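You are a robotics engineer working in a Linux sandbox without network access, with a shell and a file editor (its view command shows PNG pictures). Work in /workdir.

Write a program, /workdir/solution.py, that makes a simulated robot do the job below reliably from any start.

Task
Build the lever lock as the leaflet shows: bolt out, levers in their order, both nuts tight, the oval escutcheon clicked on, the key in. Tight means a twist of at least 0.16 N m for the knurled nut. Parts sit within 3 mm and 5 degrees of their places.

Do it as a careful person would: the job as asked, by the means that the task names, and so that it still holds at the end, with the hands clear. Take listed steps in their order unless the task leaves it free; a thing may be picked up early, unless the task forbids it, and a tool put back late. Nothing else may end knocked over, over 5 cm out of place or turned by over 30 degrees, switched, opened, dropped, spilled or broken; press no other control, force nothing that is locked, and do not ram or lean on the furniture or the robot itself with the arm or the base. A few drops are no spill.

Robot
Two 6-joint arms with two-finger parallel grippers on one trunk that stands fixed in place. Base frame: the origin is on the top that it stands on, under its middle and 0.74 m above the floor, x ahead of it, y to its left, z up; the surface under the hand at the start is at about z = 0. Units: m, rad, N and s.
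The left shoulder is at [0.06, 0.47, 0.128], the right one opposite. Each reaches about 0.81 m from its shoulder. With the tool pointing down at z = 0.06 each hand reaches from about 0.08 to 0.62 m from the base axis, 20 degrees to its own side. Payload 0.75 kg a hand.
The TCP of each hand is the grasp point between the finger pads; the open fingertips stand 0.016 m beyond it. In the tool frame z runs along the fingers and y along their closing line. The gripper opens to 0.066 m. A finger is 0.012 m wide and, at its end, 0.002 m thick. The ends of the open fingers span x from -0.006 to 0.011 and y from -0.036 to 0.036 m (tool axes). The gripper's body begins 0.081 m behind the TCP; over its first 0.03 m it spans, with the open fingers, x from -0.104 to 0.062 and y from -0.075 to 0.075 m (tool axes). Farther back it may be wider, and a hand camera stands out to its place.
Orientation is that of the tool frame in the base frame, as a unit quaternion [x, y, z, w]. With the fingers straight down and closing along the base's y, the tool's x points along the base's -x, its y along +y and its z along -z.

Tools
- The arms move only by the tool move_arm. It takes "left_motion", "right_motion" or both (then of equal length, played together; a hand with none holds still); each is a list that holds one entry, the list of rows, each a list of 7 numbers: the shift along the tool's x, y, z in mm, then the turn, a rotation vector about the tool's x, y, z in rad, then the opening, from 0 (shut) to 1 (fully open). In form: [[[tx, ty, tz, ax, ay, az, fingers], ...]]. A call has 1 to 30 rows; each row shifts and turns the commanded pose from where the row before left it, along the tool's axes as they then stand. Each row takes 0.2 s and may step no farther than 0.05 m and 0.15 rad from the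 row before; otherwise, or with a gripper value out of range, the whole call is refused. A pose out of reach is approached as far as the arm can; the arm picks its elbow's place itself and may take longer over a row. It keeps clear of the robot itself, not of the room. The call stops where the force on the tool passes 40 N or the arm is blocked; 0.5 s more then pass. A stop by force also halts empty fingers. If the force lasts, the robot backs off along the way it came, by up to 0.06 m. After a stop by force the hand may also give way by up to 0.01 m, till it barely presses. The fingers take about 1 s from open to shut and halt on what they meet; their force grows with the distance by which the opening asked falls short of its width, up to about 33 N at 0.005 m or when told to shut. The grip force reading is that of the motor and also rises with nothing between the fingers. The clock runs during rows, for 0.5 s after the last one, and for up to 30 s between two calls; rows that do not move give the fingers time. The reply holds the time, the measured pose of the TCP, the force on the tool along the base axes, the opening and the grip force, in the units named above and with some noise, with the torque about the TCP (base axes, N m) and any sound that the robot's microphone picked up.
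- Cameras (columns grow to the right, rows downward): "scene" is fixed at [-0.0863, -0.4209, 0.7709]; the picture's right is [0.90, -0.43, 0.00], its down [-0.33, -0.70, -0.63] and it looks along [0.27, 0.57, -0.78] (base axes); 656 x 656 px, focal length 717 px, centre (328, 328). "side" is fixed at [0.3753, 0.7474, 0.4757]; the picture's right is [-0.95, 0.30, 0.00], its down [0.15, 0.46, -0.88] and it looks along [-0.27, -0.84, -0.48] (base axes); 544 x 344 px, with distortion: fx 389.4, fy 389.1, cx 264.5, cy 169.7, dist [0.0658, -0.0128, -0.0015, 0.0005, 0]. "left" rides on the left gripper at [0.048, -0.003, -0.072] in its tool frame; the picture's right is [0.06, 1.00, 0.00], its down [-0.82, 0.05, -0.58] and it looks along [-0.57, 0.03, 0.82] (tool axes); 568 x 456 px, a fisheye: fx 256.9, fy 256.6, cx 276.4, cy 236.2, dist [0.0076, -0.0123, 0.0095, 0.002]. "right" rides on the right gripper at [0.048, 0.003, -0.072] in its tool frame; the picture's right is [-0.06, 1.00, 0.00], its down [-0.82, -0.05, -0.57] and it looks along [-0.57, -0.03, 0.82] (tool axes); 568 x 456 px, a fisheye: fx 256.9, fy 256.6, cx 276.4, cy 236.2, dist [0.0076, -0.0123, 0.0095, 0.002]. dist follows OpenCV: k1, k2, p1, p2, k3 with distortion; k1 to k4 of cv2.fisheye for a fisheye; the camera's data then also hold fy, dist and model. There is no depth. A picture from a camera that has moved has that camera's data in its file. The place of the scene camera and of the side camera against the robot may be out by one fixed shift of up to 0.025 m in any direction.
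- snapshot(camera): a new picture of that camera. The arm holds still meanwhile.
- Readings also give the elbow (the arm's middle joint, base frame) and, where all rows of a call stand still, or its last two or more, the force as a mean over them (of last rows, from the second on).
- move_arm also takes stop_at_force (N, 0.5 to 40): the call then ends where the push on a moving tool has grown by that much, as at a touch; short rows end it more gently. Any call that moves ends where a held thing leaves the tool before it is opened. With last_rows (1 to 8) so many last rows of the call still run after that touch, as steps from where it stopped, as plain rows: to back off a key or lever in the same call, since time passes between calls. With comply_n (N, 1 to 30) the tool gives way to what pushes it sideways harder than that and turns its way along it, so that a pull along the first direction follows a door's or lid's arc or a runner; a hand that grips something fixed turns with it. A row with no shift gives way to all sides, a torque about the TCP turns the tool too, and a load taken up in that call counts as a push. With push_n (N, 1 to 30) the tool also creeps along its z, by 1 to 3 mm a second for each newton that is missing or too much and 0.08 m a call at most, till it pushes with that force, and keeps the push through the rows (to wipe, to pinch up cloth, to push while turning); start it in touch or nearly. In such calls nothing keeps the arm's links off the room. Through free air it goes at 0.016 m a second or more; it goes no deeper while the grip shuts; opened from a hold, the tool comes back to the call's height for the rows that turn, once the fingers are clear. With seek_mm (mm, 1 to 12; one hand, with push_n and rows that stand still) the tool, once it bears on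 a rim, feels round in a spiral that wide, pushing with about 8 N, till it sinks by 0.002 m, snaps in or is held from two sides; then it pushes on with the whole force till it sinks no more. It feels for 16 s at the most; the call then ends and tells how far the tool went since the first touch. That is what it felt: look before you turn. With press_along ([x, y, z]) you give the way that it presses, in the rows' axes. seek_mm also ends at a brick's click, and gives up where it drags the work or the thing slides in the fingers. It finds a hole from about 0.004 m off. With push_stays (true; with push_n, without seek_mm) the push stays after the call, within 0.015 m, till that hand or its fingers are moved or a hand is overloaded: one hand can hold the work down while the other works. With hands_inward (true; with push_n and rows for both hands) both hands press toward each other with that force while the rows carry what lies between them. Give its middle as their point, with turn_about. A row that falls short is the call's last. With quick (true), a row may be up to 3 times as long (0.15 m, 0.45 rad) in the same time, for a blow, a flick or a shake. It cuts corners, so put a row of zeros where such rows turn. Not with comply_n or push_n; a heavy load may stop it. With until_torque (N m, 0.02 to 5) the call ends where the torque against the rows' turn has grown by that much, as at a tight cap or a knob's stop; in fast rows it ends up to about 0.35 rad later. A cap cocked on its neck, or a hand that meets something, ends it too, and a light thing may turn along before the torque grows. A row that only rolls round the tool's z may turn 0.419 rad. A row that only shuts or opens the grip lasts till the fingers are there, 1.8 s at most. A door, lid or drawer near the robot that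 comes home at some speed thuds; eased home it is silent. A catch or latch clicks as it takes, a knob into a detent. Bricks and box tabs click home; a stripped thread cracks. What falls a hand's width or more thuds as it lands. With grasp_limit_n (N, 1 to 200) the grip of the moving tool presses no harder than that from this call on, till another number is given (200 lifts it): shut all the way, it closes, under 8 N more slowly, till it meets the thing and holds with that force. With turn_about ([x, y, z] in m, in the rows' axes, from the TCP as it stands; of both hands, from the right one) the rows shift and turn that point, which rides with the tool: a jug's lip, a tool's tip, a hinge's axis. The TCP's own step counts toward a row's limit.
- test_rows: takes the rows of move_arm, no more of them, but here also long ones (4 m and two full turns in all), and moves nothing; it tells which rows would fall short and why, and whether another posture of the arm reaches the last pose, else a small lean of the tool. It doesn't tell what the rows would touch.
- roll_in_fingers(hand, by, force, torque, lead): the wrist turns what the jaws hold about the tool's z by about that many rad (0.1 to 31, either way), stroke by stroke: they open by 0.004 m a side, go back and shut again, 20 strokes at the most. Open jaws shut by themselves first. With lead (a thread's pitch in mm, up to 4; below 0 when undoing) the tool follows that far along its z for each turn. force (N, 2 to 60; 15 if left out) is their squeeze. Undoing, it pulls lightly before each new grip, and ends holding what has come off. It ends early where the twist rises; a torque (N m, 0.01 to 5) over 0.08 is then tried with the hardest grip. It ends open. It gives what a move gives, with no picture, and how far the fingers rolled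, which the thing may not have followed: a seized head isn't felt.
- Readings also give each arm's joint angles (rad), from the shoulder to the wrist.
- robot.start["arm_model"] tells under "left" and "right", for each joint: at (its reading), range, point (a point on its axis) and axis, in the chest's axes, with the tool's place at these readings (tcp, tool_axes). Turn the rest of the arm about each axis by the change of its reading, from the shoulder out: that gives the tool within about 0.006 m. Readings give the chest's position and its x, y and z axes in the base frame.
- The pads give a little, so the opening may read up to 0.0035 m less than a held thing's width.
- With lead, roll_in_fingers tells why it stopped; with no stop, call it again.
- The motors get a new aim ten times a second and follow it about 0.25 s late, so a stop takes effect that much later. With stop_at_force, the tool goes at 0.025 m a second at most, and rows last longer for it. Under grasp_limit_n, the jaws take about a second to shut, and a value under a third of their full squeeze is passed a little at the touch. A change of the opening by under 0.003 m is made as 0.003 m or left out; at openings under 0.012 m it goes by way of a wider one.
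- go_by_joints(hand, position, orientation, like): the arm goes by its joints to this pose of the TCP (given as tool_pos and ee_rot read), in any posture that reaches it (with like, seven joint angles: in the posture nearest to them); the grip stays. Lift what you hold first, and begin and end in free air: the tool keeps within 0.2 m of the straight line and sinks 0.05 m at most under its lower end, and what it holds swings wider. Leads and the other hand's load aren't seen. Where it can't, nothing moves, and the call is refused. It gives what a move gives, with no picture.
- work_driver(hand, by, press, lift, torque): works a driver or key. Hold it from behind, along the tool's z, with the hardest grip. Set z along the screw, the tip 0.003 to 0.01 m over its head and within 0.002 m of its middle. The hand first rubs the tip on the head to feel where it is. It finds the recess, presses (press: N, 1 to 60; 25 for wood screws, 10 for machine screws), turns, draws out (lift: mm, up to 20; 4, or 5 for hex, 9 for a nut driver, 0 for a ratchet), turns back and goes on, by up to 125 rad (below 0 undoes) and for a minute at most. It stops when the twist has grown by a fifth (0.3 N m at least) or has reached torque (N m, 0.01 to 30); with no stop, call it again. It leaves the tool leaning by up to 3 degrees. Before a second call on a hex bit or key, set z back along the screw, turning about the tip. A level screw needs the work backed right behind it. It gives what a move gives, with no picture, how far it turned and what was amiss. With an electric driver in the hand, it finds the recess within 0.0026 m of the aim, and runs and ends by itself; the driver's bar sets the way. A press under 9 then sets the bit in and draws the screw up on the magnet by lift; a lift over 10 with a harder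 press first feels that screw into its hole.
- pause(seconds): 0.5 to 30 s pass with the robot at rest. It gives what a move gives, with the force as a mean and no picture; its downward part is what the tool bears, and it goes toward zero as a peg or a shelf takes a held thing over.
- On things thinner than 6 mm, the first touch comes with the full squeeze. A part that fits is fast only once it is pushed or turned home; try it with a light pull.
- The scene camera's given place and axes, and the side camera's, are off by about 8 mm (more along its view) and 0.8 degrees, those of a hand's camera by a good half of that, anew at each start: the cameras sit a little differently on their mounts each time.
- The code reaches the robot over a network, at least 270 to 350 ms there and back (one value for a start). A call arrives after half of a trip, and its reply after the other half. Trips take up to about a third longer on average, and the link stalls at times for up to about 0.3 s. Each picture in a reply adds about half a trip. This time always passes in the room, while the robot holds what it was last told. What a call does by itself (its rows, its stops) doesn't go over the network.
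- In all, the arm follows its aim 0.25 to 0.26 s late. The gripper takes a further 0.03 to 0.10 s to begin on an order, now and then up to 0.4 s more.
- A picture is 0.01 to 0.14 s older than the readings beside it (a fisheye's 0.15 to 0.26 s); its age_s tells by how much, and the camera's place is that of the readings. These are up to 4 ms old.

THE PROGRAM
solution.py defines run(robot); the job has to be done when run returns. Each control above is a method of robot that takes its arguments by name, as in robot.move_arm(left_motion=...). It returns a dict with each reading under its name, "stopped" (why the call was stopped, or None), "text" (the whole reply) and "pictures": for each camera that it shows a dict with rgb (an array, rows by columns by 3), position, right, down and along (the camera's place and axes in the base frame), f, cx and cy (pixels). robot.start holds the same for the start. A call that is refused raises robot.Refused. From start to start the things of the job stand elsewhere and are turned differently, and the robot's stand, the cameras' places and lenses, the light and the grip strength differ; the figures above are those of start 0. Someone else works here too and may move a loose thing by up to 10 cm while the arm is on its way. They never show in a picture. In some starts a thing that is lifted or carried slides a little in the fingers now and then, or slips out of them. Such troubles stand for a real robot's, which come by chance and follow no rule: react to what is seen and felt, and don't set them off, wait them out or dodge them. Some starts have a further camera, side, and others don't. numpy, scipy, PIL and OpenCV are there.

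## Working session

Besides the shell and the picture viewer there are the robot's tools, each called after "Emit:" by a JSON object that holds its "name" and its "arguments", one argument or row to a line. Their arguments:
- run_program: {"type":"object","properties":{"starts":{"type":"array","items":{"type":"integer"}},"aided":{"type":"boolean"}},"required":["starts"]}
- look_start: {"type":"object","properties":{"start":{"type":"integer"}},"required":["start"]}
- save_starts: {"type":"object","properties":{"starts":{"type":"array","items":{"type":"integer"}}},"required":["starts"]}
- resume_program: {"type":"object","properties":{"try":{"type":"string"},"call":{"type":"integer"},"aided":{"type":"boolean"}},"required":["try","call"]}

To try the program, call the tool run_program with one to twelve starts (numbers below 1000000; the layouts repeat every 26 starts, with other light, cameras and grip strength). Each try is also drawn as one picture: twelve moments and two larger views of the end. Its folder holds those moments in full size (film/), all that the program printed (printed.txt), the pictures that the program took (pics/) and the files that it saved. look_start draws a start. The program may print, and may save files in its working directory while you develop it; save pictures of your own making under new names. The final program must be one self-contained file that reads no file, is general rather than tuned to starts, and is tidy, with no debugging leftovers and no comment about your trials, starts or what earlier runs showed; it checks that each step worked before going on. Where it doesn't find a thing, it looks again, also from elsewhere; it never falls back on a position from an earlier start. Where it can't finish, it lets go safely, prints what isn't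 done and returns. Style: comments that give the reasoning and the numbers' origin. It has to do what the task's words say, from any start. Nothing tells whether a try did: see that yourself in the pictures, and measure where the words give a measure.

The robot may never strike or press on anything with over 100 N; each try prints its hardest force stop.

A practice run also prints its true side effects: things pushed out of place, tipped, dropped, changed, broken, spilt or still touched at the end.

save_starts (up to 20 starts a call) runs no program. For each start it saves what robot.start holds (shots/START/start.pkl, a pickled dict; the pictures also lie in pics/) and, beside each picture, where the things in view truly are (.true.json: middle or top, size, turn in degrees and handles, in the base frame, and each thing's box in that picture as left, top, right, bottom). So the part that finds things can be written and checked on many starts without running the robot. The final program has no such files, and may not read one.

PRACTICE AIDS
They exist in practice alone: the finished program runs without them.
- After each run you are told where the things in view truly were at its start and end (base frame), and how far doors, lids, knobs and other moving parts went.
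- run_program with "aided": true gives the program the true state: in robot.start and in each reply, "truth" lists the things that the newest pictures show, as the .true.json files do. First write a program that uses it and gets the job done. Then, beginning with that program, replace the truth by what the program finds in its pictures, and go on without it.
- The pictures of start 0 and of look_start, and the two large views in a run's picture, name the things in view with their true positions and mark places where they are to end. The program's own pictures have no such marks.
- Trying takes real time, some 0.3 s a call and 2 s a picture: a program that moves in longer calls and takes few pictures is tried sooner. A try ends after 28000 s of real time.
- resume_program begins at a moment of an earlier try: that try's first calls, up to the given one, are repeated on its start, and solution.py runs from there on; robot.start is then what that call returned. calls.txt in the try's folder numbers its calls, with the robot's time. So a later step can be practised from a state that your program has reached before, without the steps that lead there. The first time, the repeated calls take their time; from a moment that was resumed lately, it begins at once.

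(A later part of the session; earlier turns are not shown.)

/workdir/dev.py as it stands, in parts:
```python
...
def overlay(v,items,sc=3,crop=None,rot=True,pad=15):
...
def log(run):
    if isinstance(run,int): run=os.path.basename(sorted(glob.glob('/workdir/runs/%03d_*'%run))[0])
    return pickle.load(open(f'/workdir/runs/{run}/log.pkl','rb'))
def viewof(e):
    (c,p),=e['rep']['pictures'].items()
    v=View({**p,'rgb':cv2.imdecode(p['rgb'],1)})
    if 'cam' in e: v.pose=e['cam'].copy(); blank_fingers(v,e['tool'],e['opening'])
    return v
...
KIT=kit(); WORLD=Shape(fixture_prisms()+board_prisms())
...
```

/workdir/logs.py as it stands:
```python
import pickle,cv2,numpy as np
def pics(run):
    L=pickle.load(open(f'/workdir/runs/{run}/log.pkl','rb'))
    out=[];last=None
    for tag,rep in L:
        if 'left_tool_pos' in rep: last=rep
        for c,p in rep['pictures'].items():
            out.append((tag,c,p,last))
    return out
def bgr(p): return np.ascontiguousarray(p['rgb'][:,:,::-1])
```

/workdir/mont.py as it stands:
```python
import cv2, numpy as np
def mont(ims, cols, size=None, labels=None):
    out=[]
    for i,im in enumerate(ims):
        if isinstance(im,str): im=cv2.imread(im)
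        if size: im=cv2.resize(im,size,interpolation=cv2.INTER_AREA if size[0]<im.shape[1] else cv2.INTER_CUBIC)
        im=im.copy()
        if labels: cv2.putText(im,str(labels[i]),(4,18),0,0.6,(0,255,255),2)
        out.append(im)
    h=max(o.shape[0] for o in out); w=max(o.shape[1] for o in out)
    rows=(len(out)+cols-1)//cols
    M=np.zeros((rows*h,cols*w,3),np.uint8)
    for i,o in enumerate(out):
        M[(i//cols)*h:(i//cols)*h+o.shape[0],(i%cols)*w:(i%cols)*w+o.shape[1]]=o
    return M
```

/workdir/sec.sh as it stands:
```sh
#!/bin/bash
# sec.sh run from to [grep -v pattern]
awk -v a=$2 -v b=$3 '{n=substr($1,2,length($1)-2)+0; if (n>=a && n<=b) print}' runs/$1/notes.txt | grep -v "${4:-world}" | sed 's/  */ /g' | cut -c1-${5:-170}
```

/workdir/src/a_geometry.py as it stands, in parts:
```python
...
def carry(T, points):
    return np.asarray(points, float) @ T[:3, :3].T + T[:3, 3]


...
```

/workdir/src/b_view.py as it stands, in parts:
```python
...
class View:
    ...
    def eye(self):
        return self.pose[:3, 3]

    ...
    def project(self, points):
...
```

```bash
cd /workdir; cat > sh.py <<'E'
"""sh.py run:n[,n..] ... [-r raw] : fits drawn, cropped"""
from dev import *
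ims=[]; raw='-r' in sys.argv; sc=3; cols=3; W=520
for a in sys.argv[1:]:
    if a.startswith('-c'): cols=int(a[2:])
    if a.startswith('-w'): W=int(a[2:])
for a in sys.argv[1:]:
    if a[0]=='-': continue
    r,ns=a.split(':'); L=log(r)
    for n in map(int,ns.split(',')):
        e=L[n-1]; v=viewof(e); items=[(KIT[i].shape,T) for i,T,s in e.get('fits',[])][-1:]
        if items and '-f' not in sys.argv:
            uv=v.project(carry(items[0][1],items[0][0].corners)); c=(uv.min(0)+uv.max(0))/2; h=min(max(np.ptp(uv,axis=0).max()/2+20,50),225)
            c=np.clip(c,h,np.array([568,456])-h); crop=(c[0]-h,c[1]-h,c[0]+h,c[1]+h)
        else: crop=(56,0,512,456); h=228
        k=W/(2*h)
        for it in ([[]] if raw else [])+[items or [(WORLD,np.eye(4))]]:
            im=cv2.resize(overlay(v,it,k,crop),(W,W)); cv2.putText(im,f'{r[4:]}:{n}',(4,16),0,0.55,(0,255,255),2); ims.append(im)
while len(ims)%cols: ims.append(ims[0]*0)
cv2.imwrite('v/a.png',np.vstack([np.hstack(ims[i:i+cols]) for i in range(0,len(ims),cols)]))
E
python3 sh.py 020_start0:154,175,189,196 020_start16:158,164 -r -c4 -w400
```

```text
(no output)
```

View /workdir/v/a.png

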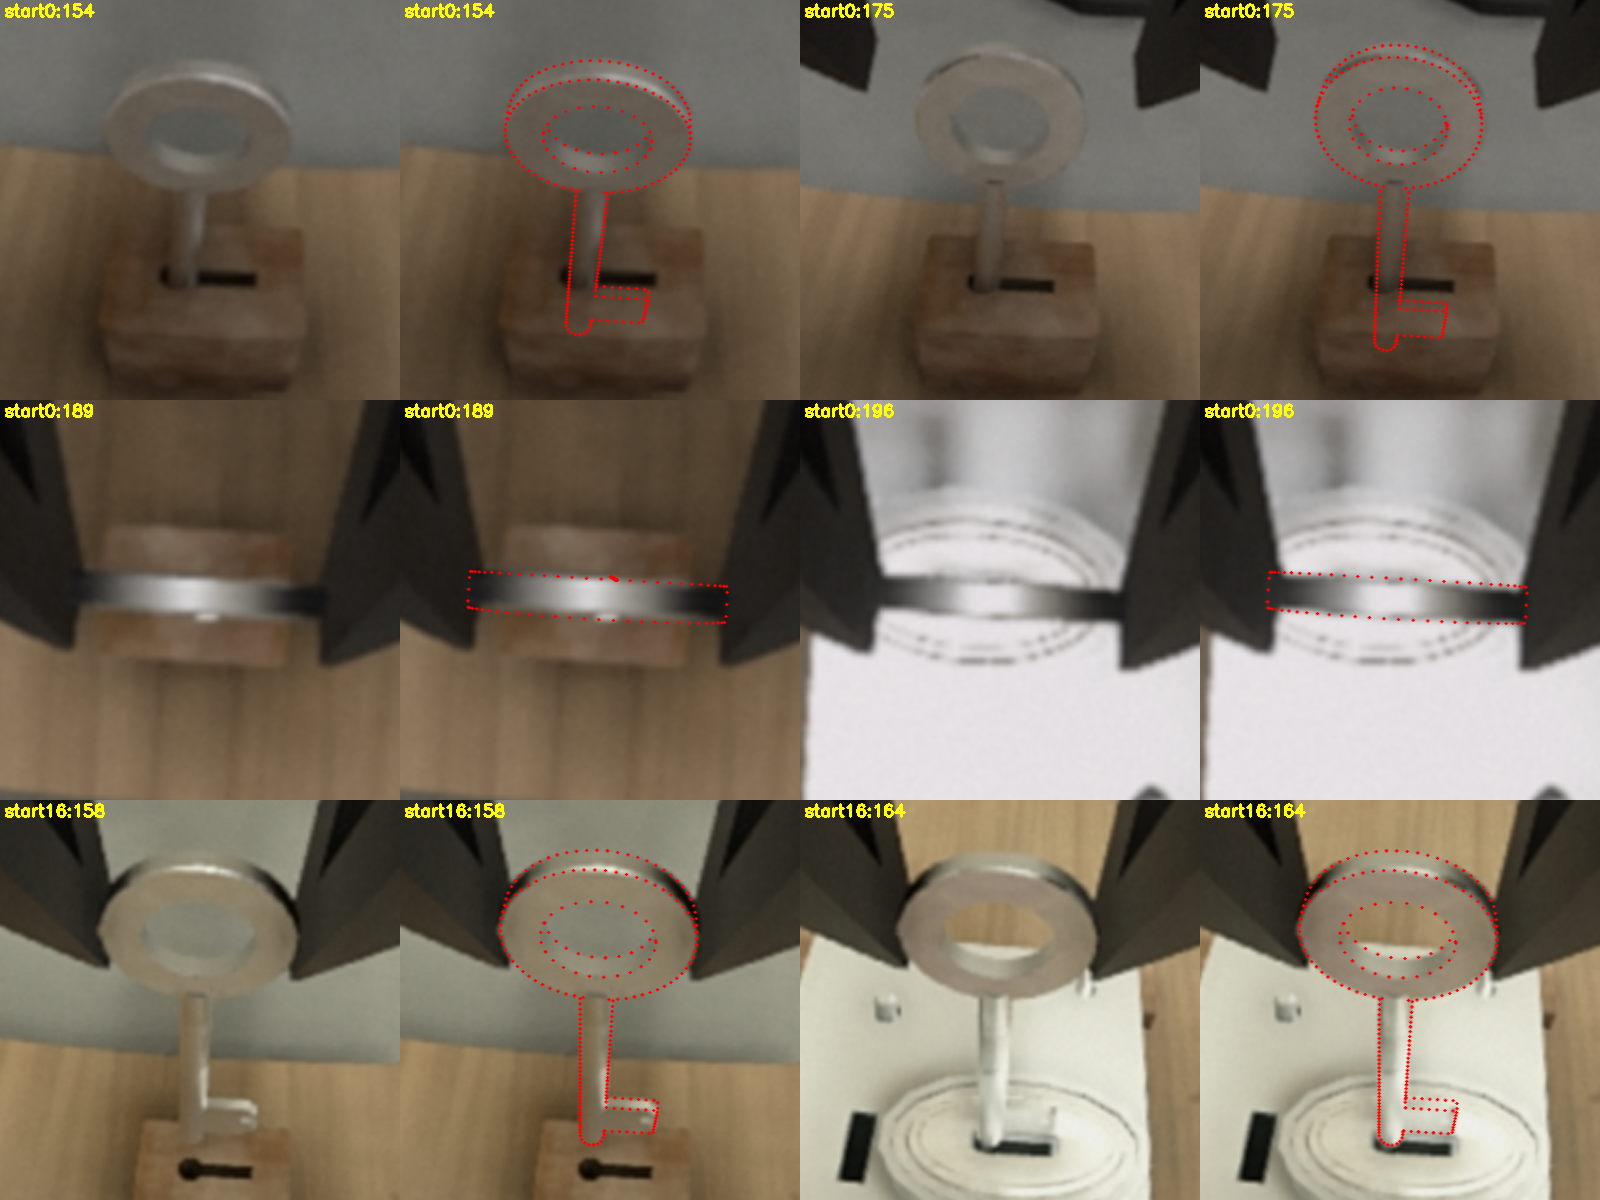

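```bash
cd /workdir; for s in 2 4 5 6 10 11 12 15 21; do echo "#### $s"; sed -n '/===== key/,/===== nut/p' runs/020_start$s/notes.txt | grep "take\|PRINT\|SLID\|wiggle" | sed 's/  */ /g' | cut -c1-110 | uniq -f1 -c | awk '{$1=$1};1' | tr '\n' ';' | cut -c1-900; echo; done; ./sec.sh 020_start6 196 244 'world\|move' 150
```

```text
#### 2
1 [154] take left 12.3 lean 23 [ 0. 2.06 83.22 114.93 114.93 -22.86] 44 None 0.3s;1 [180] -- wiggle;

#### 4
1 [181] take left 11.9 lean 15 [ -0. 0.32 83.37 119.27 119.27 -15.7 ] 44 None 0.4s;1 [209] -- wiggle;

#### 5
1 [246] take left 11.8 lean 22 [ 0. 2.06 83.22 114.93 114.93 -22.86] 44 None 0.6s;1 [274] -- wiggle;1 [277] hand key 0.44 n151 SLID d [ 0.01 -0.23 1.66 -1.78 -0.24 0.63] seat [-2.84 -3.87 35.96 -0.96 1.43 -0.14];1 [277] -- wiggle;1 [280] hand key 0.43 n152 SLID d [ 0.72 0.05 0.25 0.43 -3.05 0.24] seat [-1.45 -2.77 35.54 1.92 -0.59 0.32] | e;1 [291] -- wiggle;1 [294] hand key 0.44 n161 SLID d [ 3.25 0.03 0.23 0.32 -10.43 1.57] seat [-2.19 9.43 31.6 10.32 0.03 1.2 ] | er;1 [294] -- wiggle;1 [299] hand key 0.38 n151 SLID d [-0.48 0.01 -0.6 -0.33 -2.69 -0.54] seat [ 1.47 3.92 28.19 2.71 -0.44 -0.86] |;1 [301] -- wiggle;1 [304] hand key 0.43 n154 SLID d [ 1.1 -0.12 0.58 -0.48 -6.09 -0.16] seat [ 2.96 3.17 26.33 5.15 -0.64 -0.84] |;1 [304] -- wiggle;1 [308] hand key 0.45 n153 SLID d [ 2.89 0.03 -1.51 0.71 -9.12 0.67] seat [ 2.03 4.47 25.64 8.13 -1.04 0.7 ] | e;1 [321] hand key 0.42 n176 SLID d

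#### 6
1 [175] take left 12.5 lean 30 [ -0. 3.77 82.83 110.4 110.4 -29.58] 44 None 0.3s;1 [177] PRINT Trouble: the key is not where it was;1 [182] take left 15.4 lean 45 [ 0. 6.97 81.42 100.84 100.84 -41.77] 44 None 0.4s;3 [203] -- wiggle;1 [214] hand key 0.43 n156 SLID d [ 2.84 -0.04 -1.55 -0.18 -10.4 0.19] seat [ 0.16 7.56 25.71 9.34 -0.1 -0.28] |;1 [214] -- wiggle;1 [220] PRINT Trouble: the key cannot be seated as it is held;1 [246] take None;1 [246] PRINT Trouble: no way to take the key;1 [250] take None;1 [250] PRINT Trouble: no way to take the key;1 [254] take None;1 [254] PRINT Trouble: no way to take the key;1 [258] take None;1 [258] PRINT Trouble: no way to take the key;

#### 10
1 [130] take left 12.7 lean 30 [ 0. 3.77 82.83 110.4 110.4 -29.58] 44 None 0.4s;1 [135] PRINT Trouble: the key is not where it was;1 [141] take left 14.3 lean 45 [ 0. 6.97 81.42 100.84 100.84 -41.77] 44 None 0.3s;1 [146] PRINT Trouble: the key is not where it was;1 [151] take left 14.1 lean 30 [ 0. 9.23 79.68 110.4 -110.4 29.58] 44 None 0.6s;2 [176] -- wiggle;1 [182] hand key 0.56 n101 SLID d [-1.48 -0.41 -5.4 -0.24 14.34 -0.31] seat [-0.26 15.52 25.34 13.82 -0.65 -0.29;5 [196] -- wiggle;1 [246] hand key 0.52 n128 SLID d [-8.36 0.12 8.07 -0.61 15.18 -0.77] seat [ 2.35 11.61 23.38 13.51 -1.86 -0.18];1 [246] -- wiggle;1 [262] PRINT Trouble: the key is not down in its place;1 [271] take left 1.5 lean 0 [ -0. 16.01 66.85 69.28 -69.28 69.28] 44 [ 20. -201.96 2.65 29.58 -110.4 -110.4 ] 3;1 [280] PRINT Trouble: the left hand was stopped;1 [336] take left 11.7 lean 0 [ -0. 3.15 83. -127.28 127.2

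#### 11
1 [174] take left 12.4 lean 30 [ 0. 3.77 82.83 110.4 110.4 -29.58] 44 None 0.3s;1 [176] PRINT Trouble: the key is not where it was;1 [186] take left 14.3 lean 45 [ 0. 6.97 81.42 100.84 100.84 -41.77] 44 None 0.3s;1 [189] PRINT Trouble: the key is not where it was;1 [194] take left 15.4 lean 30 [ 0. 3.77 82.83 110.4 110.4 -29.58] 44 None 0.7s;1 [197] PRINT Trouble: the key is not where it was;1 [202] take left 15.4 lean 30 [ 0. 9.23 79.68 110.4 -110.4 29.58] 44 None 0.2s;8 [224] -- wiggle;1 [303] PRINT Trouble: the key is not down in its place;1 [313] take left 2.3 lean 37 [ -0. 13.75 75.41 95.85 -95.85 47.27] 44 [ -5. -105. 0. 0. 0. 60.] 42.5s;1 [315] PRINT Trouble: the key is not where it was;1 [325] take left 2.8 lean 37 [ -0. -11.41 80.41 -95.85 95.85 47.27] 44 [ -5. -105. 0. 0. 0. 120.] 38.7s;1 [329] PRINT Trouble: the key is not where it was;

#### 12
1 [181] take left 11.7 lean 15 [ 0. 0.32 83.37 119.27 119.27 -15.7 ] 44 None 0.2s;

#### 15
1 [272] take left 11.5 lean 22 [ 0. 2.06 83.22 114.93 114.93 -22.86] 44 None 1.7s;1 [276] PRINT Trouble: the key is not where it was;1 [282] take left 11.8 lean 38 [ -0. 5.41 82.23 105.7 105.7 -35.88] 44 None 0.9s;1 [288] PRINT Trouble: the key is not where it was;1 [293] take left 12.8 lean 15 [ 0. 6.41 81.74 119.27 -119.27 15.7 ] 44 None 0.3s;

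#### 21
1 [286] take left 12.2 lean 15 [ -0. 0.32 83.37 119.27 119.27 -15.7 ] 44 None 0.4s;

[196] hand key 0.35 n181 d [-0.69 0.23 -0.23 0.06 -0.45 -0.59] seat [ 2.15 -1.67 49.1 -0.9 -0.74 -0.23] | err [-2.4 -2. 1.1] yaw -0.2 tilt 1.2/4
[201] hand key 0.38 n181 d [-0.03 0.13 -0.34 0.33 0.3 -0.65] seat [-0.1 -0.04 36.05 0.01 -0.5 -0.27] | err [-2.5 -3. -1. ] yaw -0.3 tilt 0.5/3
[203] hand key 0.41 n178 d [ 0.21 -0.04 0.63 -0.19 -2.05 -0.03] seat [ 0.85 0.13 35.46 1.27 -0.34 -0.27] | err [-2.4 -1.8 -0.5] yaw -0.3 tilt 1.3/4
[203] -- wiggle
[206] hand key 0.34 n176 d [ 0.52 0.11 -0.44 0.34 0.1 0.36] seat [-0.33 -4.41 34.72 -0.87 -0.64 0.29] | err [-2.8 -4.8 -1.3] yaw 0.3 tilt 1.1/7
[206] -- wiggle
[209] hand key 0.44 n161 d [-0.92 -0.14 0.37 -0.17 1.4 0.31] seat [-1.13 -2.17 29.9 -1.8 -0.01 -0.21] | err [-9.1 -3.9 -2.1] yaw -0.2 tilt 1.8/21
[211] hand key 0.40 n158 d [ 0.13 -0.09 0.2 -0.33 0.55 0.67] seat [ 1.3 -5.16 27.55 -1.53 -0.13 -0.08] | err [-9.8 -6. -2.5] yaw -0.1 tilt 1.5/23
[211] -- wiggle
[214] hand key 0.43 n156 SLID d [ 2.84 -0.04 -1.55 -0.18 -10.4 0.19] seat [ 0.16 7.56 25.71 9.34 -0.1 -0.28] | err [-9.9 -4.3 -3.9] yaw -0.3 tilt 9.3/
[214] -- wiggle
[218] hand key 0.42 n144 d [ 0.22 0.1 0.25 0.1 -1.02 0.01] seat [ 2.58 -0.06 21.5 0.68 -0.85 -0.07] | err [-11. -9.6 -3.5] yaw -1.1 tilt 1.1/27
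[220] hand key 0.35 n173 d [-0.13 0.02 0.05 -0.08 0.53 0.29] seat [ 4.97 -1.2 39.88 -0.2 -0.8 0.5 ] | err [-10.6 -10.1 -3.1] yaw -0.5 tilt 0.8/27
[220] PRINT Trouble: the key cannot be seated as it is held
[220] -- put_away
[222] hand key 0.37 n179 d [-0.26 -0.03 0.08 -0.09 1.34 0.42] seat [ 5.54 -2.51 40.52 -1.4 -0.85 0.51] | err [-10.1 -9.5 -4.5] yaw -0.5 tilt 1.6/28
[222] -- set_down
[224] hand key 0.41 n120 d [ 0.16 -0.25 0.03 -0.2 -1.65 0.13] seat [ -65.7 -250.07 1.75 3.08 -0.39 -0.58] | err [-12. -9.3 -4.3] yaw -0.6 tilt 3.1/29
[228] grip 38 -> 37.8 0.0
[230] grip 66.0 -> 65.8 0.1
[230] -- put_away
[230] -- find
[233] examine key at [ -76. -250. 60.] 1 [(-0.0, 90), (-0.04, 0), (-0.07, 89), (-0.1, 89)] | err [-40.6 15.2 25.6] yaw -11.0 tilt 90.1/90
[238] examine key at [ -76. -250. 60.] 2 [(-0.2, 89), (-0.24, 0), (-0.25, 89), (-0.26, 0)] | err [-15.2 6.1 25.5] yaw -121.6 tilt 89.8/90
[238] inspect key False [ -76. -250. 42.] y0 t0
[244] examine key at [ -76. -250. 40.] 2 [(0.27, 0), (0.1, 1), (0.07, 0), (-0.06, 89)] | err [-53.2 10.9 64.7] yaw 169.8 tilt 0.6/90
[244] examine key at [ -8. -248. 6.] 2 [(0.41, 90), (0.29, 89), (0.28, 90), (0.21, 90)] | err [ 2. 0.3 -0.6] yaw 78.6 tilt 90.1/90
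[244] examine key at [ -46. -274. 6.] 2 [(1.09, 89), (0.95, 86), (0.87, 87), (0.86, 89)] | err [ 0.3 -1.5 -0.3] yaw 90.4 tilt 89.5/90
[244] search key [ -31.7 -264.5 2.7] y131 t90
```

```bash
cd /workdir; ./sec.sh 020_start5 256 280 'world\|move' 150; ./sec.sh 020_start6 188 196 'world\|move' 150;  python3 sh.py 020_start6:194,201,209 020_start5:268,274,294 -r -c4 -w400
```

```text
[257] hand key 0.46 n153 d [-0.03 -0.06 -0.01 -0.18 -0.06 0.14] seat [-2.75 -0.31 45.82 -1.02 0.45 0.11] | err [-0.4 -0.6 -1.2] yaw 0.1 tilt 1.1/2
[262] hand key 0.51 n154 d [ 0.15 -0.04 -0.18 -0.14 -0.19 0.03] seat [ 1.05 0.69 39.38 0.11 -0.23 -0.11] | err [-0.1 -0.4 -1.6] yaw -0.1 tilt 0.3/2
[267] hand key 0.52 n153 d [-0.17 -0.05 0.17 -0.26 0.49 0.18] seat [ 1.15 -1.21 38.96 -0.69 0.03 0.22] | err [-0.8 -0.7 -1. ] yaw -0.8 tilt 0.7/2
[272] hand key 0.49 n152 d [-0.04 0.21 0.04 0.97 0.14 -0.38] seat [ 1.29 -0.67 40.1 -0.25 -1.1 -0.09] | err [-0.5 -0.5 -1.9] yaw -0.1 tilt 1.1/2
[274] hand key 0.56 n148 d [-0.26 0.38 0.76 1.39 -0.36 -0.46] seat [ 2.45 -3.3 35.44 -0.74 -1.77 0.24] | err [ 0.2 -1.8 -0.6] yaw -0.8 tilt 1.9/3
[274] -- wiggle
[277] hand key 0.44 n151 SLID d [ 0.01 -0.23 1.66 -1.78 -0.24 0.63] seat [-2.84 -3.87 35.96 -0.96 1.43 -0.14] | err [-1.8 -1.2 -0.1] yaw -0.1 tilt 1.7
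[277] -- wiggle
[280] hand key 0.43 n152 SLID d [ 0.72 0.05 0.25 0.43 -3.05 0.24] seat [-1.45 -2.77 35.54 1.92 -0.59 0.32] | err [-1.9 -1.2 -0.5] yaw -0.7 tilt 2.0/8
[188] track key 0.47 n154 d [ 2.33 -1.05 -0.43 -0.18 -2.21 0.14] | err [-1.7 -2.2 -0.7] yaw 1.6 tilt 2.2/2
[192] grip 0 -> 26.9 33.3
[194] hand key 0.50 n180 d [ 0.18 -0.13 0.02 0.27 0.84 -1.26] seat [ -68.33 -260.05 31.98 -0.42 -0.89 0.69] | err [-2. -1.7 -0. ] yaw 0.7 tilt 1.0/1
[194] -- lead_in
[196] hand key 0.35 n181 d [-0.69 0.23 -0.23 0.06 -0.45 -0.59] seat [ 2.15 -1.67 49.1 -0.9 -0.74 -0.23] | err [-2.4 -2. 1.1] yaw -0.2 tilt 1.2/4Traceback (most recent call last):
  File "/workdir/sh.py", line 11, in <module>
    e=L[n-1]; v=viewof(e); items=[(KIT[i].shape,T) for i,T,s in e.get('fits',[])][-1:]
                ~~~~~~^^^
  File "/workdir/dev.py", line 133, in viewof
    (c,p),=e['rep']['pictures'].items()
    ^^^^^^
ValueError: not enough values to unpack (expected 1, got 0)
```

View /workdir/v/a.png

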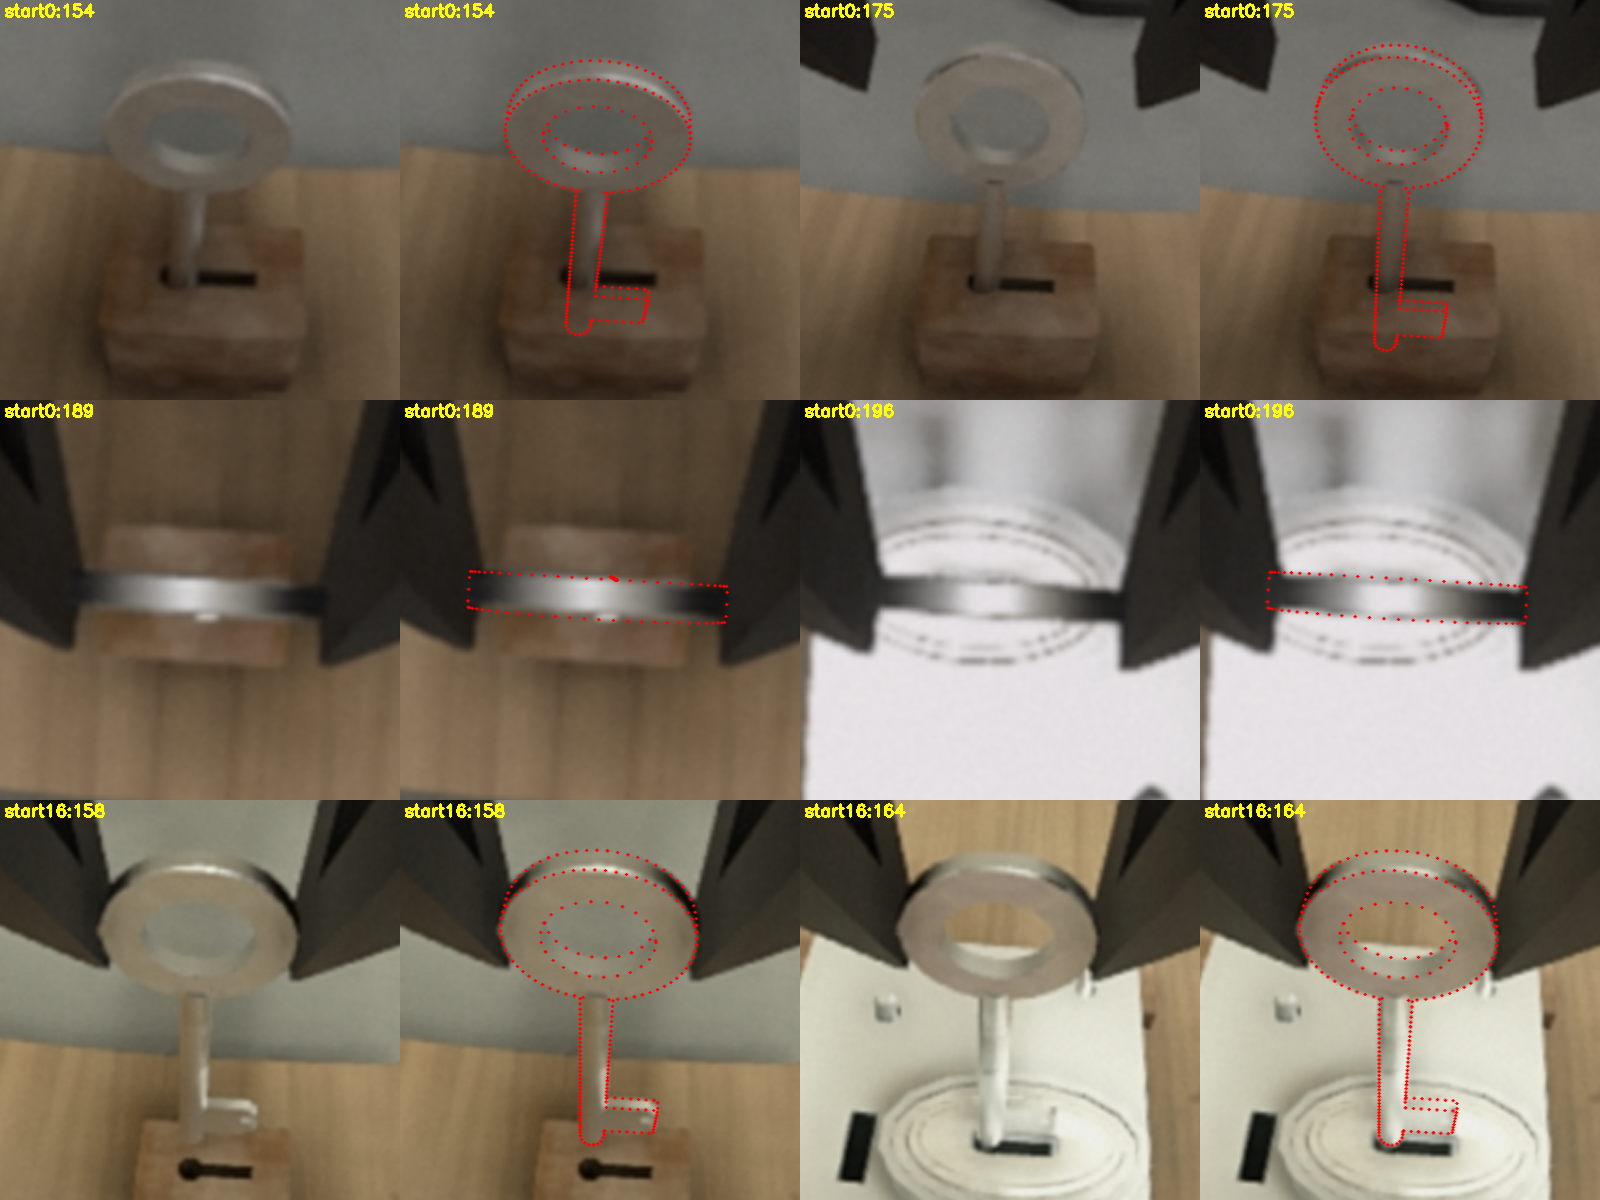

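```bash
cd /workdir; rm v/a.png; python3 sh.py 020_start6:194,201,209 020_start5:272,274,294 -r -c4 -w380
```

```text
(no output)
```

View /workdir/v/a.png

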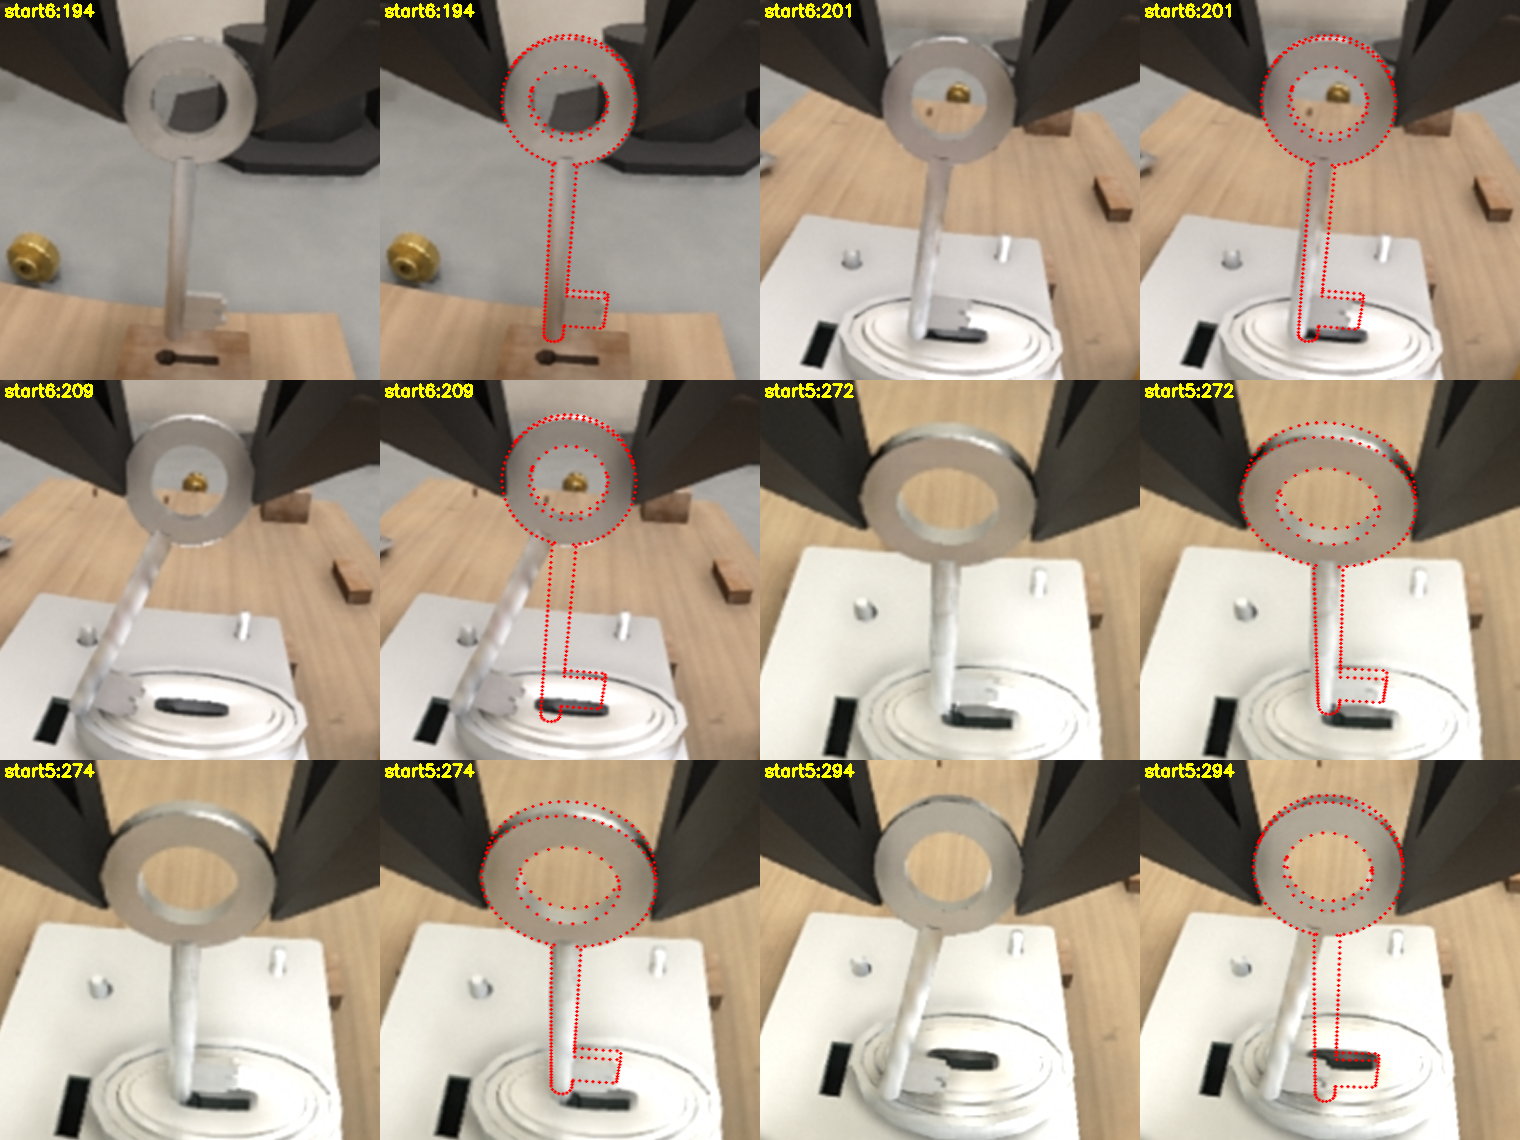

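```bash
cd /workdir; ./sec.sh 020_start5 18 66 'world' 140 | grep -v "^\[[0-9]*\] move [0-4]\.[0-9] "; echo; ./sec.sh 020_start5 104 139 'world\|move' 140
```

```text
[18] examine cap at [ -8. -154. 6.] 8 [(1.04, 0), (1.04, 0), (0.79, 0)] | err [0.5 0. 1.1] yaw 0.1 tilt 0.4/0
[18] search cap [ -4.5 -150. 8.1] y0 t0
[18] examine red lever at [ 70. 136. 6.] 8 [(1.26, 0), (1.26, 0), (1.26, 0), (0.43, 0)] | err [0.7 0.4 0.7] yaw 0.2 tilt 0.3/0
[18] search red lever [ 66.7 146.4 11.7] y0 t0
[18] examine white lever at [-82. 140. 6.] 8 [(1.2, 0), (1.2, 0), (1.2, 0), (1.15, 0)] | err [ 0.2 0.2 -0.3] yaw 0.2 tilt 0.1/0
[18] search white lever [-80.8 146.2 10.7] y0 t0
[18] examine blue lever at [ -4. 242. 6.] 8 [(1.32, 0), (1.32, 0), (1.32, 0), (1.18, 0)] | err [-0.3 0.9 -0.2] yaw 0.4 tilt 0.2/0
[18] search blue lever [ -7.3 251.9 10.8] y0 t0
[18] examine black lever at [ 70. 242. 6.] 8 [(1.25, 0), (1.25, 0), (1.25, 0), (0.57, 0)] | err [0.8 0.9 0.5] yaw 0.1 tilt 0.3/0
[18] search black lever [ 65.8 251.9 11.5] y0 t0
[18] examine green lever at [-80. 242. 6.] 8 [(1.31, 0), (1.31, 0), (1.31, 0), (1.23, 0)] | err [-0.8 1.2 -0.9] yaw 0.1 tilt 0.4/0
[18] search green lever [-81.8 252.2 10.1] y0 t0
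[18] examine purple lever at [ -4. 136. 6.] 8 [(1.26, 0), (1.26, 0), (1.26, 0), (1.26, 0)] | err [ 0.2 0.5 -0.2] yaw 0.1 tilt 0.3/0
[18] search purple lever [ -7.8 146.5 10.8] y0 t0
[18] examine bolt at [ 164. -122. -6.] 8 [(1.08, 12), (1.08, 12), (0.96, 7), (0.61, 9)] | err [ 0.4 -0.2 -0.6] yaw 1.0 tilt 12.9/14
[18] search bolt [134.4 -93.2 11.4] y-138 t13
[18] examine escutcheon at [-106. -134. 6.] 8 [(1.23, 0), (1.22, 0), (1.22, 0), (0.87, 0)] | err [ 0.3 0.2 -1.2] yaw -0.2 tilt 0.1/0
[18] search escutcheon [-105.7 -134.8 10.8] y90 t0
[18] examine ward block at [ 158. -258. -6.] 8 [(0.32, 90), (0.26, 89), (0.26, 90), (0.26, 89)] | err [243.2 -37.3 -9.4] yaw -170.8 tilt 90.
[18] examine ward block at [ -92. -194. 6.] 8 [(1.01, 0), (1.01, 0), (0.91, 0), (0.48, 89)] | err [-0.3 0.4 -0.3] yaw -0.1 tilt 0.9/0
[18] search ward block [ -91.3 -207.6 7.7] y5 t0
[18] examine nut at [ 158. -258. -6.] 8 [(1.08, 0), (1.08, 0), (0.78, 179), (0.78, 179)] | err [ 0.3 -0.9 0.9] yaw 118.1 tilt 0.1/0
[18] search nut [ 155.3 -258.9 -4.1] y10 t0
[18] examine nut at [ 44. -322. -6.] 8 [(0.84, 89), (0.83, 89), (0.83, 89), (0.7, 179)] | err [-0.1 -0.2 0.5] yaw 1.7 tilt 89.8/90
[18] examine nut at [148. 166. -6.] 8 [(0.52, 89), (0.5, 179), (0.5, 179), (0.49, 90)] | err [-10.5 420.7 5. ] yaw 63.7 tilt 90.0/0
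[18] examine nut at [ 228. -178. -6.] 8 [(0.55, 89), (0.47, 89), (0.46, 89), (0.4, 0)] | err [71.8 97.3 17.7] yaw -145.3 tilt 89.9/0
[18] examine nut at [-140. 10. 6.] 8 [(0.07, 179), (0.07, 179), (0.06, 0), (0.06, 0)] | err [-174. 313.7 7.9] yaw -58.2 tilt 180.0/90
[18] examine nut at [ -80. -206. 6.] 8 [(0.6, 179), (0.6, 179), (0.5, 90), (0.49, 0)] | err [-136.3 126.9 24.8] yaw 122.4 tilt 179.9/90
[18] search nut [ 42.9 -320.2 -0.5] y-88 t90
[18] examine key at [ -76. -250. 40.] 8 [(0.82, 0), (0.81, 0), (0.81, 0), (0.78, 0)] | err [-0.9 0.2 0.4] yaw -0.1 tilt 0.6/2
[18] search key [ -78.9 -249.8 42.4] y-0 t0
[18] examine spring comb at [146. 166. -6.] 8 [(0.95, 88), (0.95, 89), (0.87, 90), (0.85, 84)] | err [-0.1 0.4 0.7] yaw 178.7 tilt 88.5/90
[18] search spring comb [150.9 169.4 -7.3] y-45 t90
[18] ===== cap 201 s
[18] take left 6.8 lean 0 [-19.65 7.9 21. 180. -0. -0. ] 53.8 None 0.5s
[18] -- pick
[20] move 326.5 miss [ 0.88 0.4 -4.34] 1.07deg F [-0.8, 0.3, 0.6] open 53.9
[21] track cap 0.70 n432 d [ 0.18 1.56 0.67 -0.38 0.19 0.19] | err [0.7 1.6 1.8] yaw 0.3 tilt 0.4/0
[21] rating -0.05
[22] move 28.7 miss [ 1.25 -1.04 -0.19] 0.18deg F [-0.4, 0.3, 0.4] open 53.9
[23] track cap 0.68 n414 d [ 0.02 0.45 0.39 -0.28 0.25 0.02] | err [0.7 2.1 2.2] yaw 0.3 tilt 0.4/0
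[24] move 11.9 miss [-0.31 -0.04 0.38] 0.09deg F [-0.2, 0.7, 0.1] open 53.9
[25] grip 0 -> 39.2 33.6
[26] move 20.0 miss [ -2.39 3.55 -10.1 ] 1.30deg F [0.2, -1.2, -4.1] open 39.2
[27] hand cap 0.70 n377 d [ 1.05 -0. -0.11 0.28 0.2 -0.04] seat [ -6.75 -144.21 -11.68 0.65 0.71 0.43] | err [0.3 2.7 1.8] yaw 0.4 tilt 1.0/
[27] -- lead_in
[28] move 148.3 miss [0.76 0.15 0.13] 0.37deg F [1.0, -2.4, -1.8] open 39.2
[29] hand cap 0.71 n377 d [-0.02 0.02 -0.04 0.05 0.04 0. ] seat [ 1.53 0.89 19.86 -0.14 0.08 -0.16] | err [-0.5 3.9 0.4] yaw -0.2 tilt 0.2/0
[34] hand cap 0.70 n377 d [-0.01 -0.03 0.06 -0.1 0.03 0. ] seat [-0.94 0.25 17.1 0.06 0.17 -0.13] | err [0.1 3.2 0.6] yaw -0.1 tilt 0.2/0
[36] hand cap 0.70 n377 d [ 0.02 -0.01 -0.03 0. -0.04 0.01] seat [ 0.07 -0.76 16. -0.13 -0.03 0.09] | err [0.1 3.3 0.5] yaw 0.1 tilt 0.1/0
[37] move 10.0 miss [ 0.77 -1.6 7.14] 0.78deg F [-0.8, 1.7, 7.8] open 39.2
[38] hand cap 0.70 n377 d [ 0.01 -0. 0.03 0.04 -0.06 0.01] seat [ 0.95 -1.84 13.46 -0.7 -0.44 -0.04] | err [-0.1 2.2 1. ] yaw -0.0 tilt 0.8/
[38] -- wiggle
[40] move 8.9 miss [ 2.44 -3.94 8.47] 1.73deg F [1.1, -0.8, 5.5] open 39.2
[41] hand cap 0.69 n375 d [ 0.19 0.04 0.14 0.22 -0.86 -0. ] seat [ 2.88 -4.5 13.8 -1.69 -1.74 -0.01] | err [-0.3 2.7 1.3] yaw -0.0 tilt 2.4/
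[41] -- wiggle
[43] move 9.6 miss [ 2.18 -4.39 8.1 ] 1.66deg F [-0.3, 0.3, 8.6] open 39.2
[44] hand cap 0.69 n375 d [ 0.09 -0.02 0.06 -0.1 -0.55 0.04] seat [ 2.69 -4.88 13.36 -1.37 -1.36 0.15] | err [-0.5 2.3 0.9] yaw 0.2 tilt 1.9
[46] hand cap 0.69 n375 d [ 0. 0. -0. 0.02 -0.01 -0. ] seat [ 2.25 -4.14 13.88 -1.24 -1.32 0.11] | err [0.1 2. 0.4] yaw 0.1 tilt 1.8/2
[49] hand cap 0.71 n375 d [-0. -0.01 0.01 0. 0.01 0. ] seat [ 0.2 0.21 15.75 0.09 0.01 -0.08] | err [0.2 2.2 1.2] yaw -0.1 tilt 0.1/0
[50] move 9.8 miss [ 1.27 -2.46 7.13] 0.96deg F [-2.4, 2.3, 7.3] open 39.2
[51] hand cap 0.72 n375 d [ 0.04 0.02 -0.05 -0. -0.24 -0. ] seat [ 1.34 -2.46 13.23 -0.84 -0.54 0.09] | err [0.3 1.7 0.7] yaw 0.1 tilt 1.0/1
[51] -- wiggle
[53] move 8.8 miss [ 2.59 -5.14 7.97] 2.10deg F [-0.8, 0.2, 6.0] open 39.2
[54] hand cap 0.69 n369 d [ 0.18 0.01 0.07 0.03 -0.79 -0.01] seat [ 3.29 -5.88 13.57 -1.87 -1.89 0.04] | err [0. 2.4 1.1] yaw 0.0 tilt 2.7/3
[54] -- wiggle
[56] move 10.0 miss [ 3.45 -5.61 8.37] 2.10deg F [0.6, -0.8, 9.2] open 39.2
[57] hand cap 0.70 n362 d [ 0.11 -0. 0.08 -0.06 -0.6 -0.01] seat [ 3.96 -6.28 13.78 -1.67 -1.81 0.04] | err [-0.3 1.9 1.3] yaw 0.0 tilt 2.5/
[59] hand cap 0.70 n362 d [-0.01 0. -0. 0.01 0.01 0. ] seat [ 5.48 -7.8 15.33 -1.87 -2.15 0. ] | err [0.2 2.4 0.8] yaw 0.0 tilt 2.9/3
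[60] move 10.8 miss [-1.19 -0.03 -1.93] 0.34deg F [-0.2, -0.9, -2.2] open 39.2
[61] hand cap 0.69 n362 d [ 0. 0.01 0. 0. -0.01 -0. ] seat [-1.24 0.39 18.61 0.11 0.35 0. ] | err [-0.2 2.4 1.1] yaw 0.0 tilt 0.4/0
[66] hand cap 0.69 n362 d [ 0. -0.03 0.03 -0.06 0.01 0. ] seat [-0.03 0.29 16.07 0.16 0. -0.15] | err [-0. 2.3 0.6] yaw 0.8 tilt 0.2/0

[105] hand cap 0.65 n338 d [ 0.01 -0.01 0.01 -0. -0. 0. ] seat [ 2.84 -3.57 21.68 -1.17 -1.33 0.25] | err [1.7 1.6 1.2] yaw 0.2 tilt 1.8/2
[105] -- set_down
[107] hand cap 0.66 n339 d [-0.02 0.04 -0.07 0. 0.01 -0.03] seat [ -9.09 -151.15 -10.15 0.04 -0.15 0.05] | err [0.9 0.8 0.4] yaw 0.0 tilt 0.
[110] grip 47.8 -> 48.2 0.1
[112] grip 66.0 -> 66.0 0.1
[112] -- put_away
[112] -- find
[114] examine cap at [ -10. -150. 2.] 1 [(0.81, 0), (0.33, 0), (0.27, 0)] | err [ 0.2 -0.7 1.8] yaw -0.3 tilt 0.1/0
[114] inspect cap True [ -8.8 -152.7 8.8] y-0 t0
[114] take left 6.8 lean 0 [-19.65 7.9 21. 180. -0. -0. ] 53.8 None 0.1s
[114] -- pick
[116] track cap 0.73 n439 d [-0.07 -0.08 -0.11 -0.24 0. -0.06] | err [ 0.1 -0.8 1.7] yaw -0.3 tilt 0.2/0
[116] rating -0.03
[118] track cap 0.70 n415 d [ 0.07 0.18 -0.27 -0.21 0.05 0.12] | err [ 0.2 -0.6 1.4] yaw -0.2 tilt 0.2/0
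[120] grip 0 -> 39.2 33.0
[122] hand cap 0.71 n366 d [-0.53 0.01 -0.05 0.32 -0.09 0.1 ] seat [ -9.62 -149.79 -8.75 0.68 0.35 -0.22] | err [0.4 0.1 0.7] yaw -0.2 tilt 
[122] -- lead_in
[124] hand cap 0.70 n367 d [-0.01 0.02 -0.02 0.02 0.03 0.01] seat [-1.67 0.15 19.18 -0.05 0.14 0.16] | err [-0.7 1.2 0.7] yaw 0.2 tilt 0.1/0
[128] hand cap 0.69 n367 d [-0. -0.01 0.01 0. -0.01 0. ] seat [ 0.58 0.38 16.69 -0.07 -0.15 0.09] | err [-0.4 1.4 0.2] yaw 0.1 tilt 0.2/0
[130] hand cap 0.68 n363 d [ 0.04 0.06 0.14 0.3 -0.34 -0.04] seat [-0.02 0.36 10.93 -0.5 -0.38 0.14] | err [-0.1 1.4 0.4] yaw 0.1 tilt 0.6/1
[130] -- wiggle
[133] hand cap 0.69 n359 d [ 0.01 -0.02 0. -0. 0.03 0.02] seat [-0.49 0.27 5.2 -0.14 0.13 0.16] | err [-0.5 1.3 0.7] yaw 0.2 tilt 0.2/0
[135] hand cap 0.70 n358 d [-0.01 0.03 -0.01 0.04 0.01 0. ] seat [0.14 0.44 0.86 0.07 0.1 0.07] | err [0.2 1.4 0.4] yaw 0.1 tilt 0.1/0
[136] grip 40.8 -> 41.1 0.1
[138] grip 66.0 -> 66.0 0.0
[138] -- check_seat
[139] track cap 0.69 n432 d [ 0.19 -0.36 0.61 -0.08 -0.03 0.15] | err [0.2 0.7 1.1] yaw 0.1 tilt 0.1/0
[139] ===== nut 1388 s
[139] -- find
```

```bash
cd /workdir; rm v/a.png; python3 sh.py 020_start5:36,128 -r -c2 -w760
```

```text
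(no output)
```

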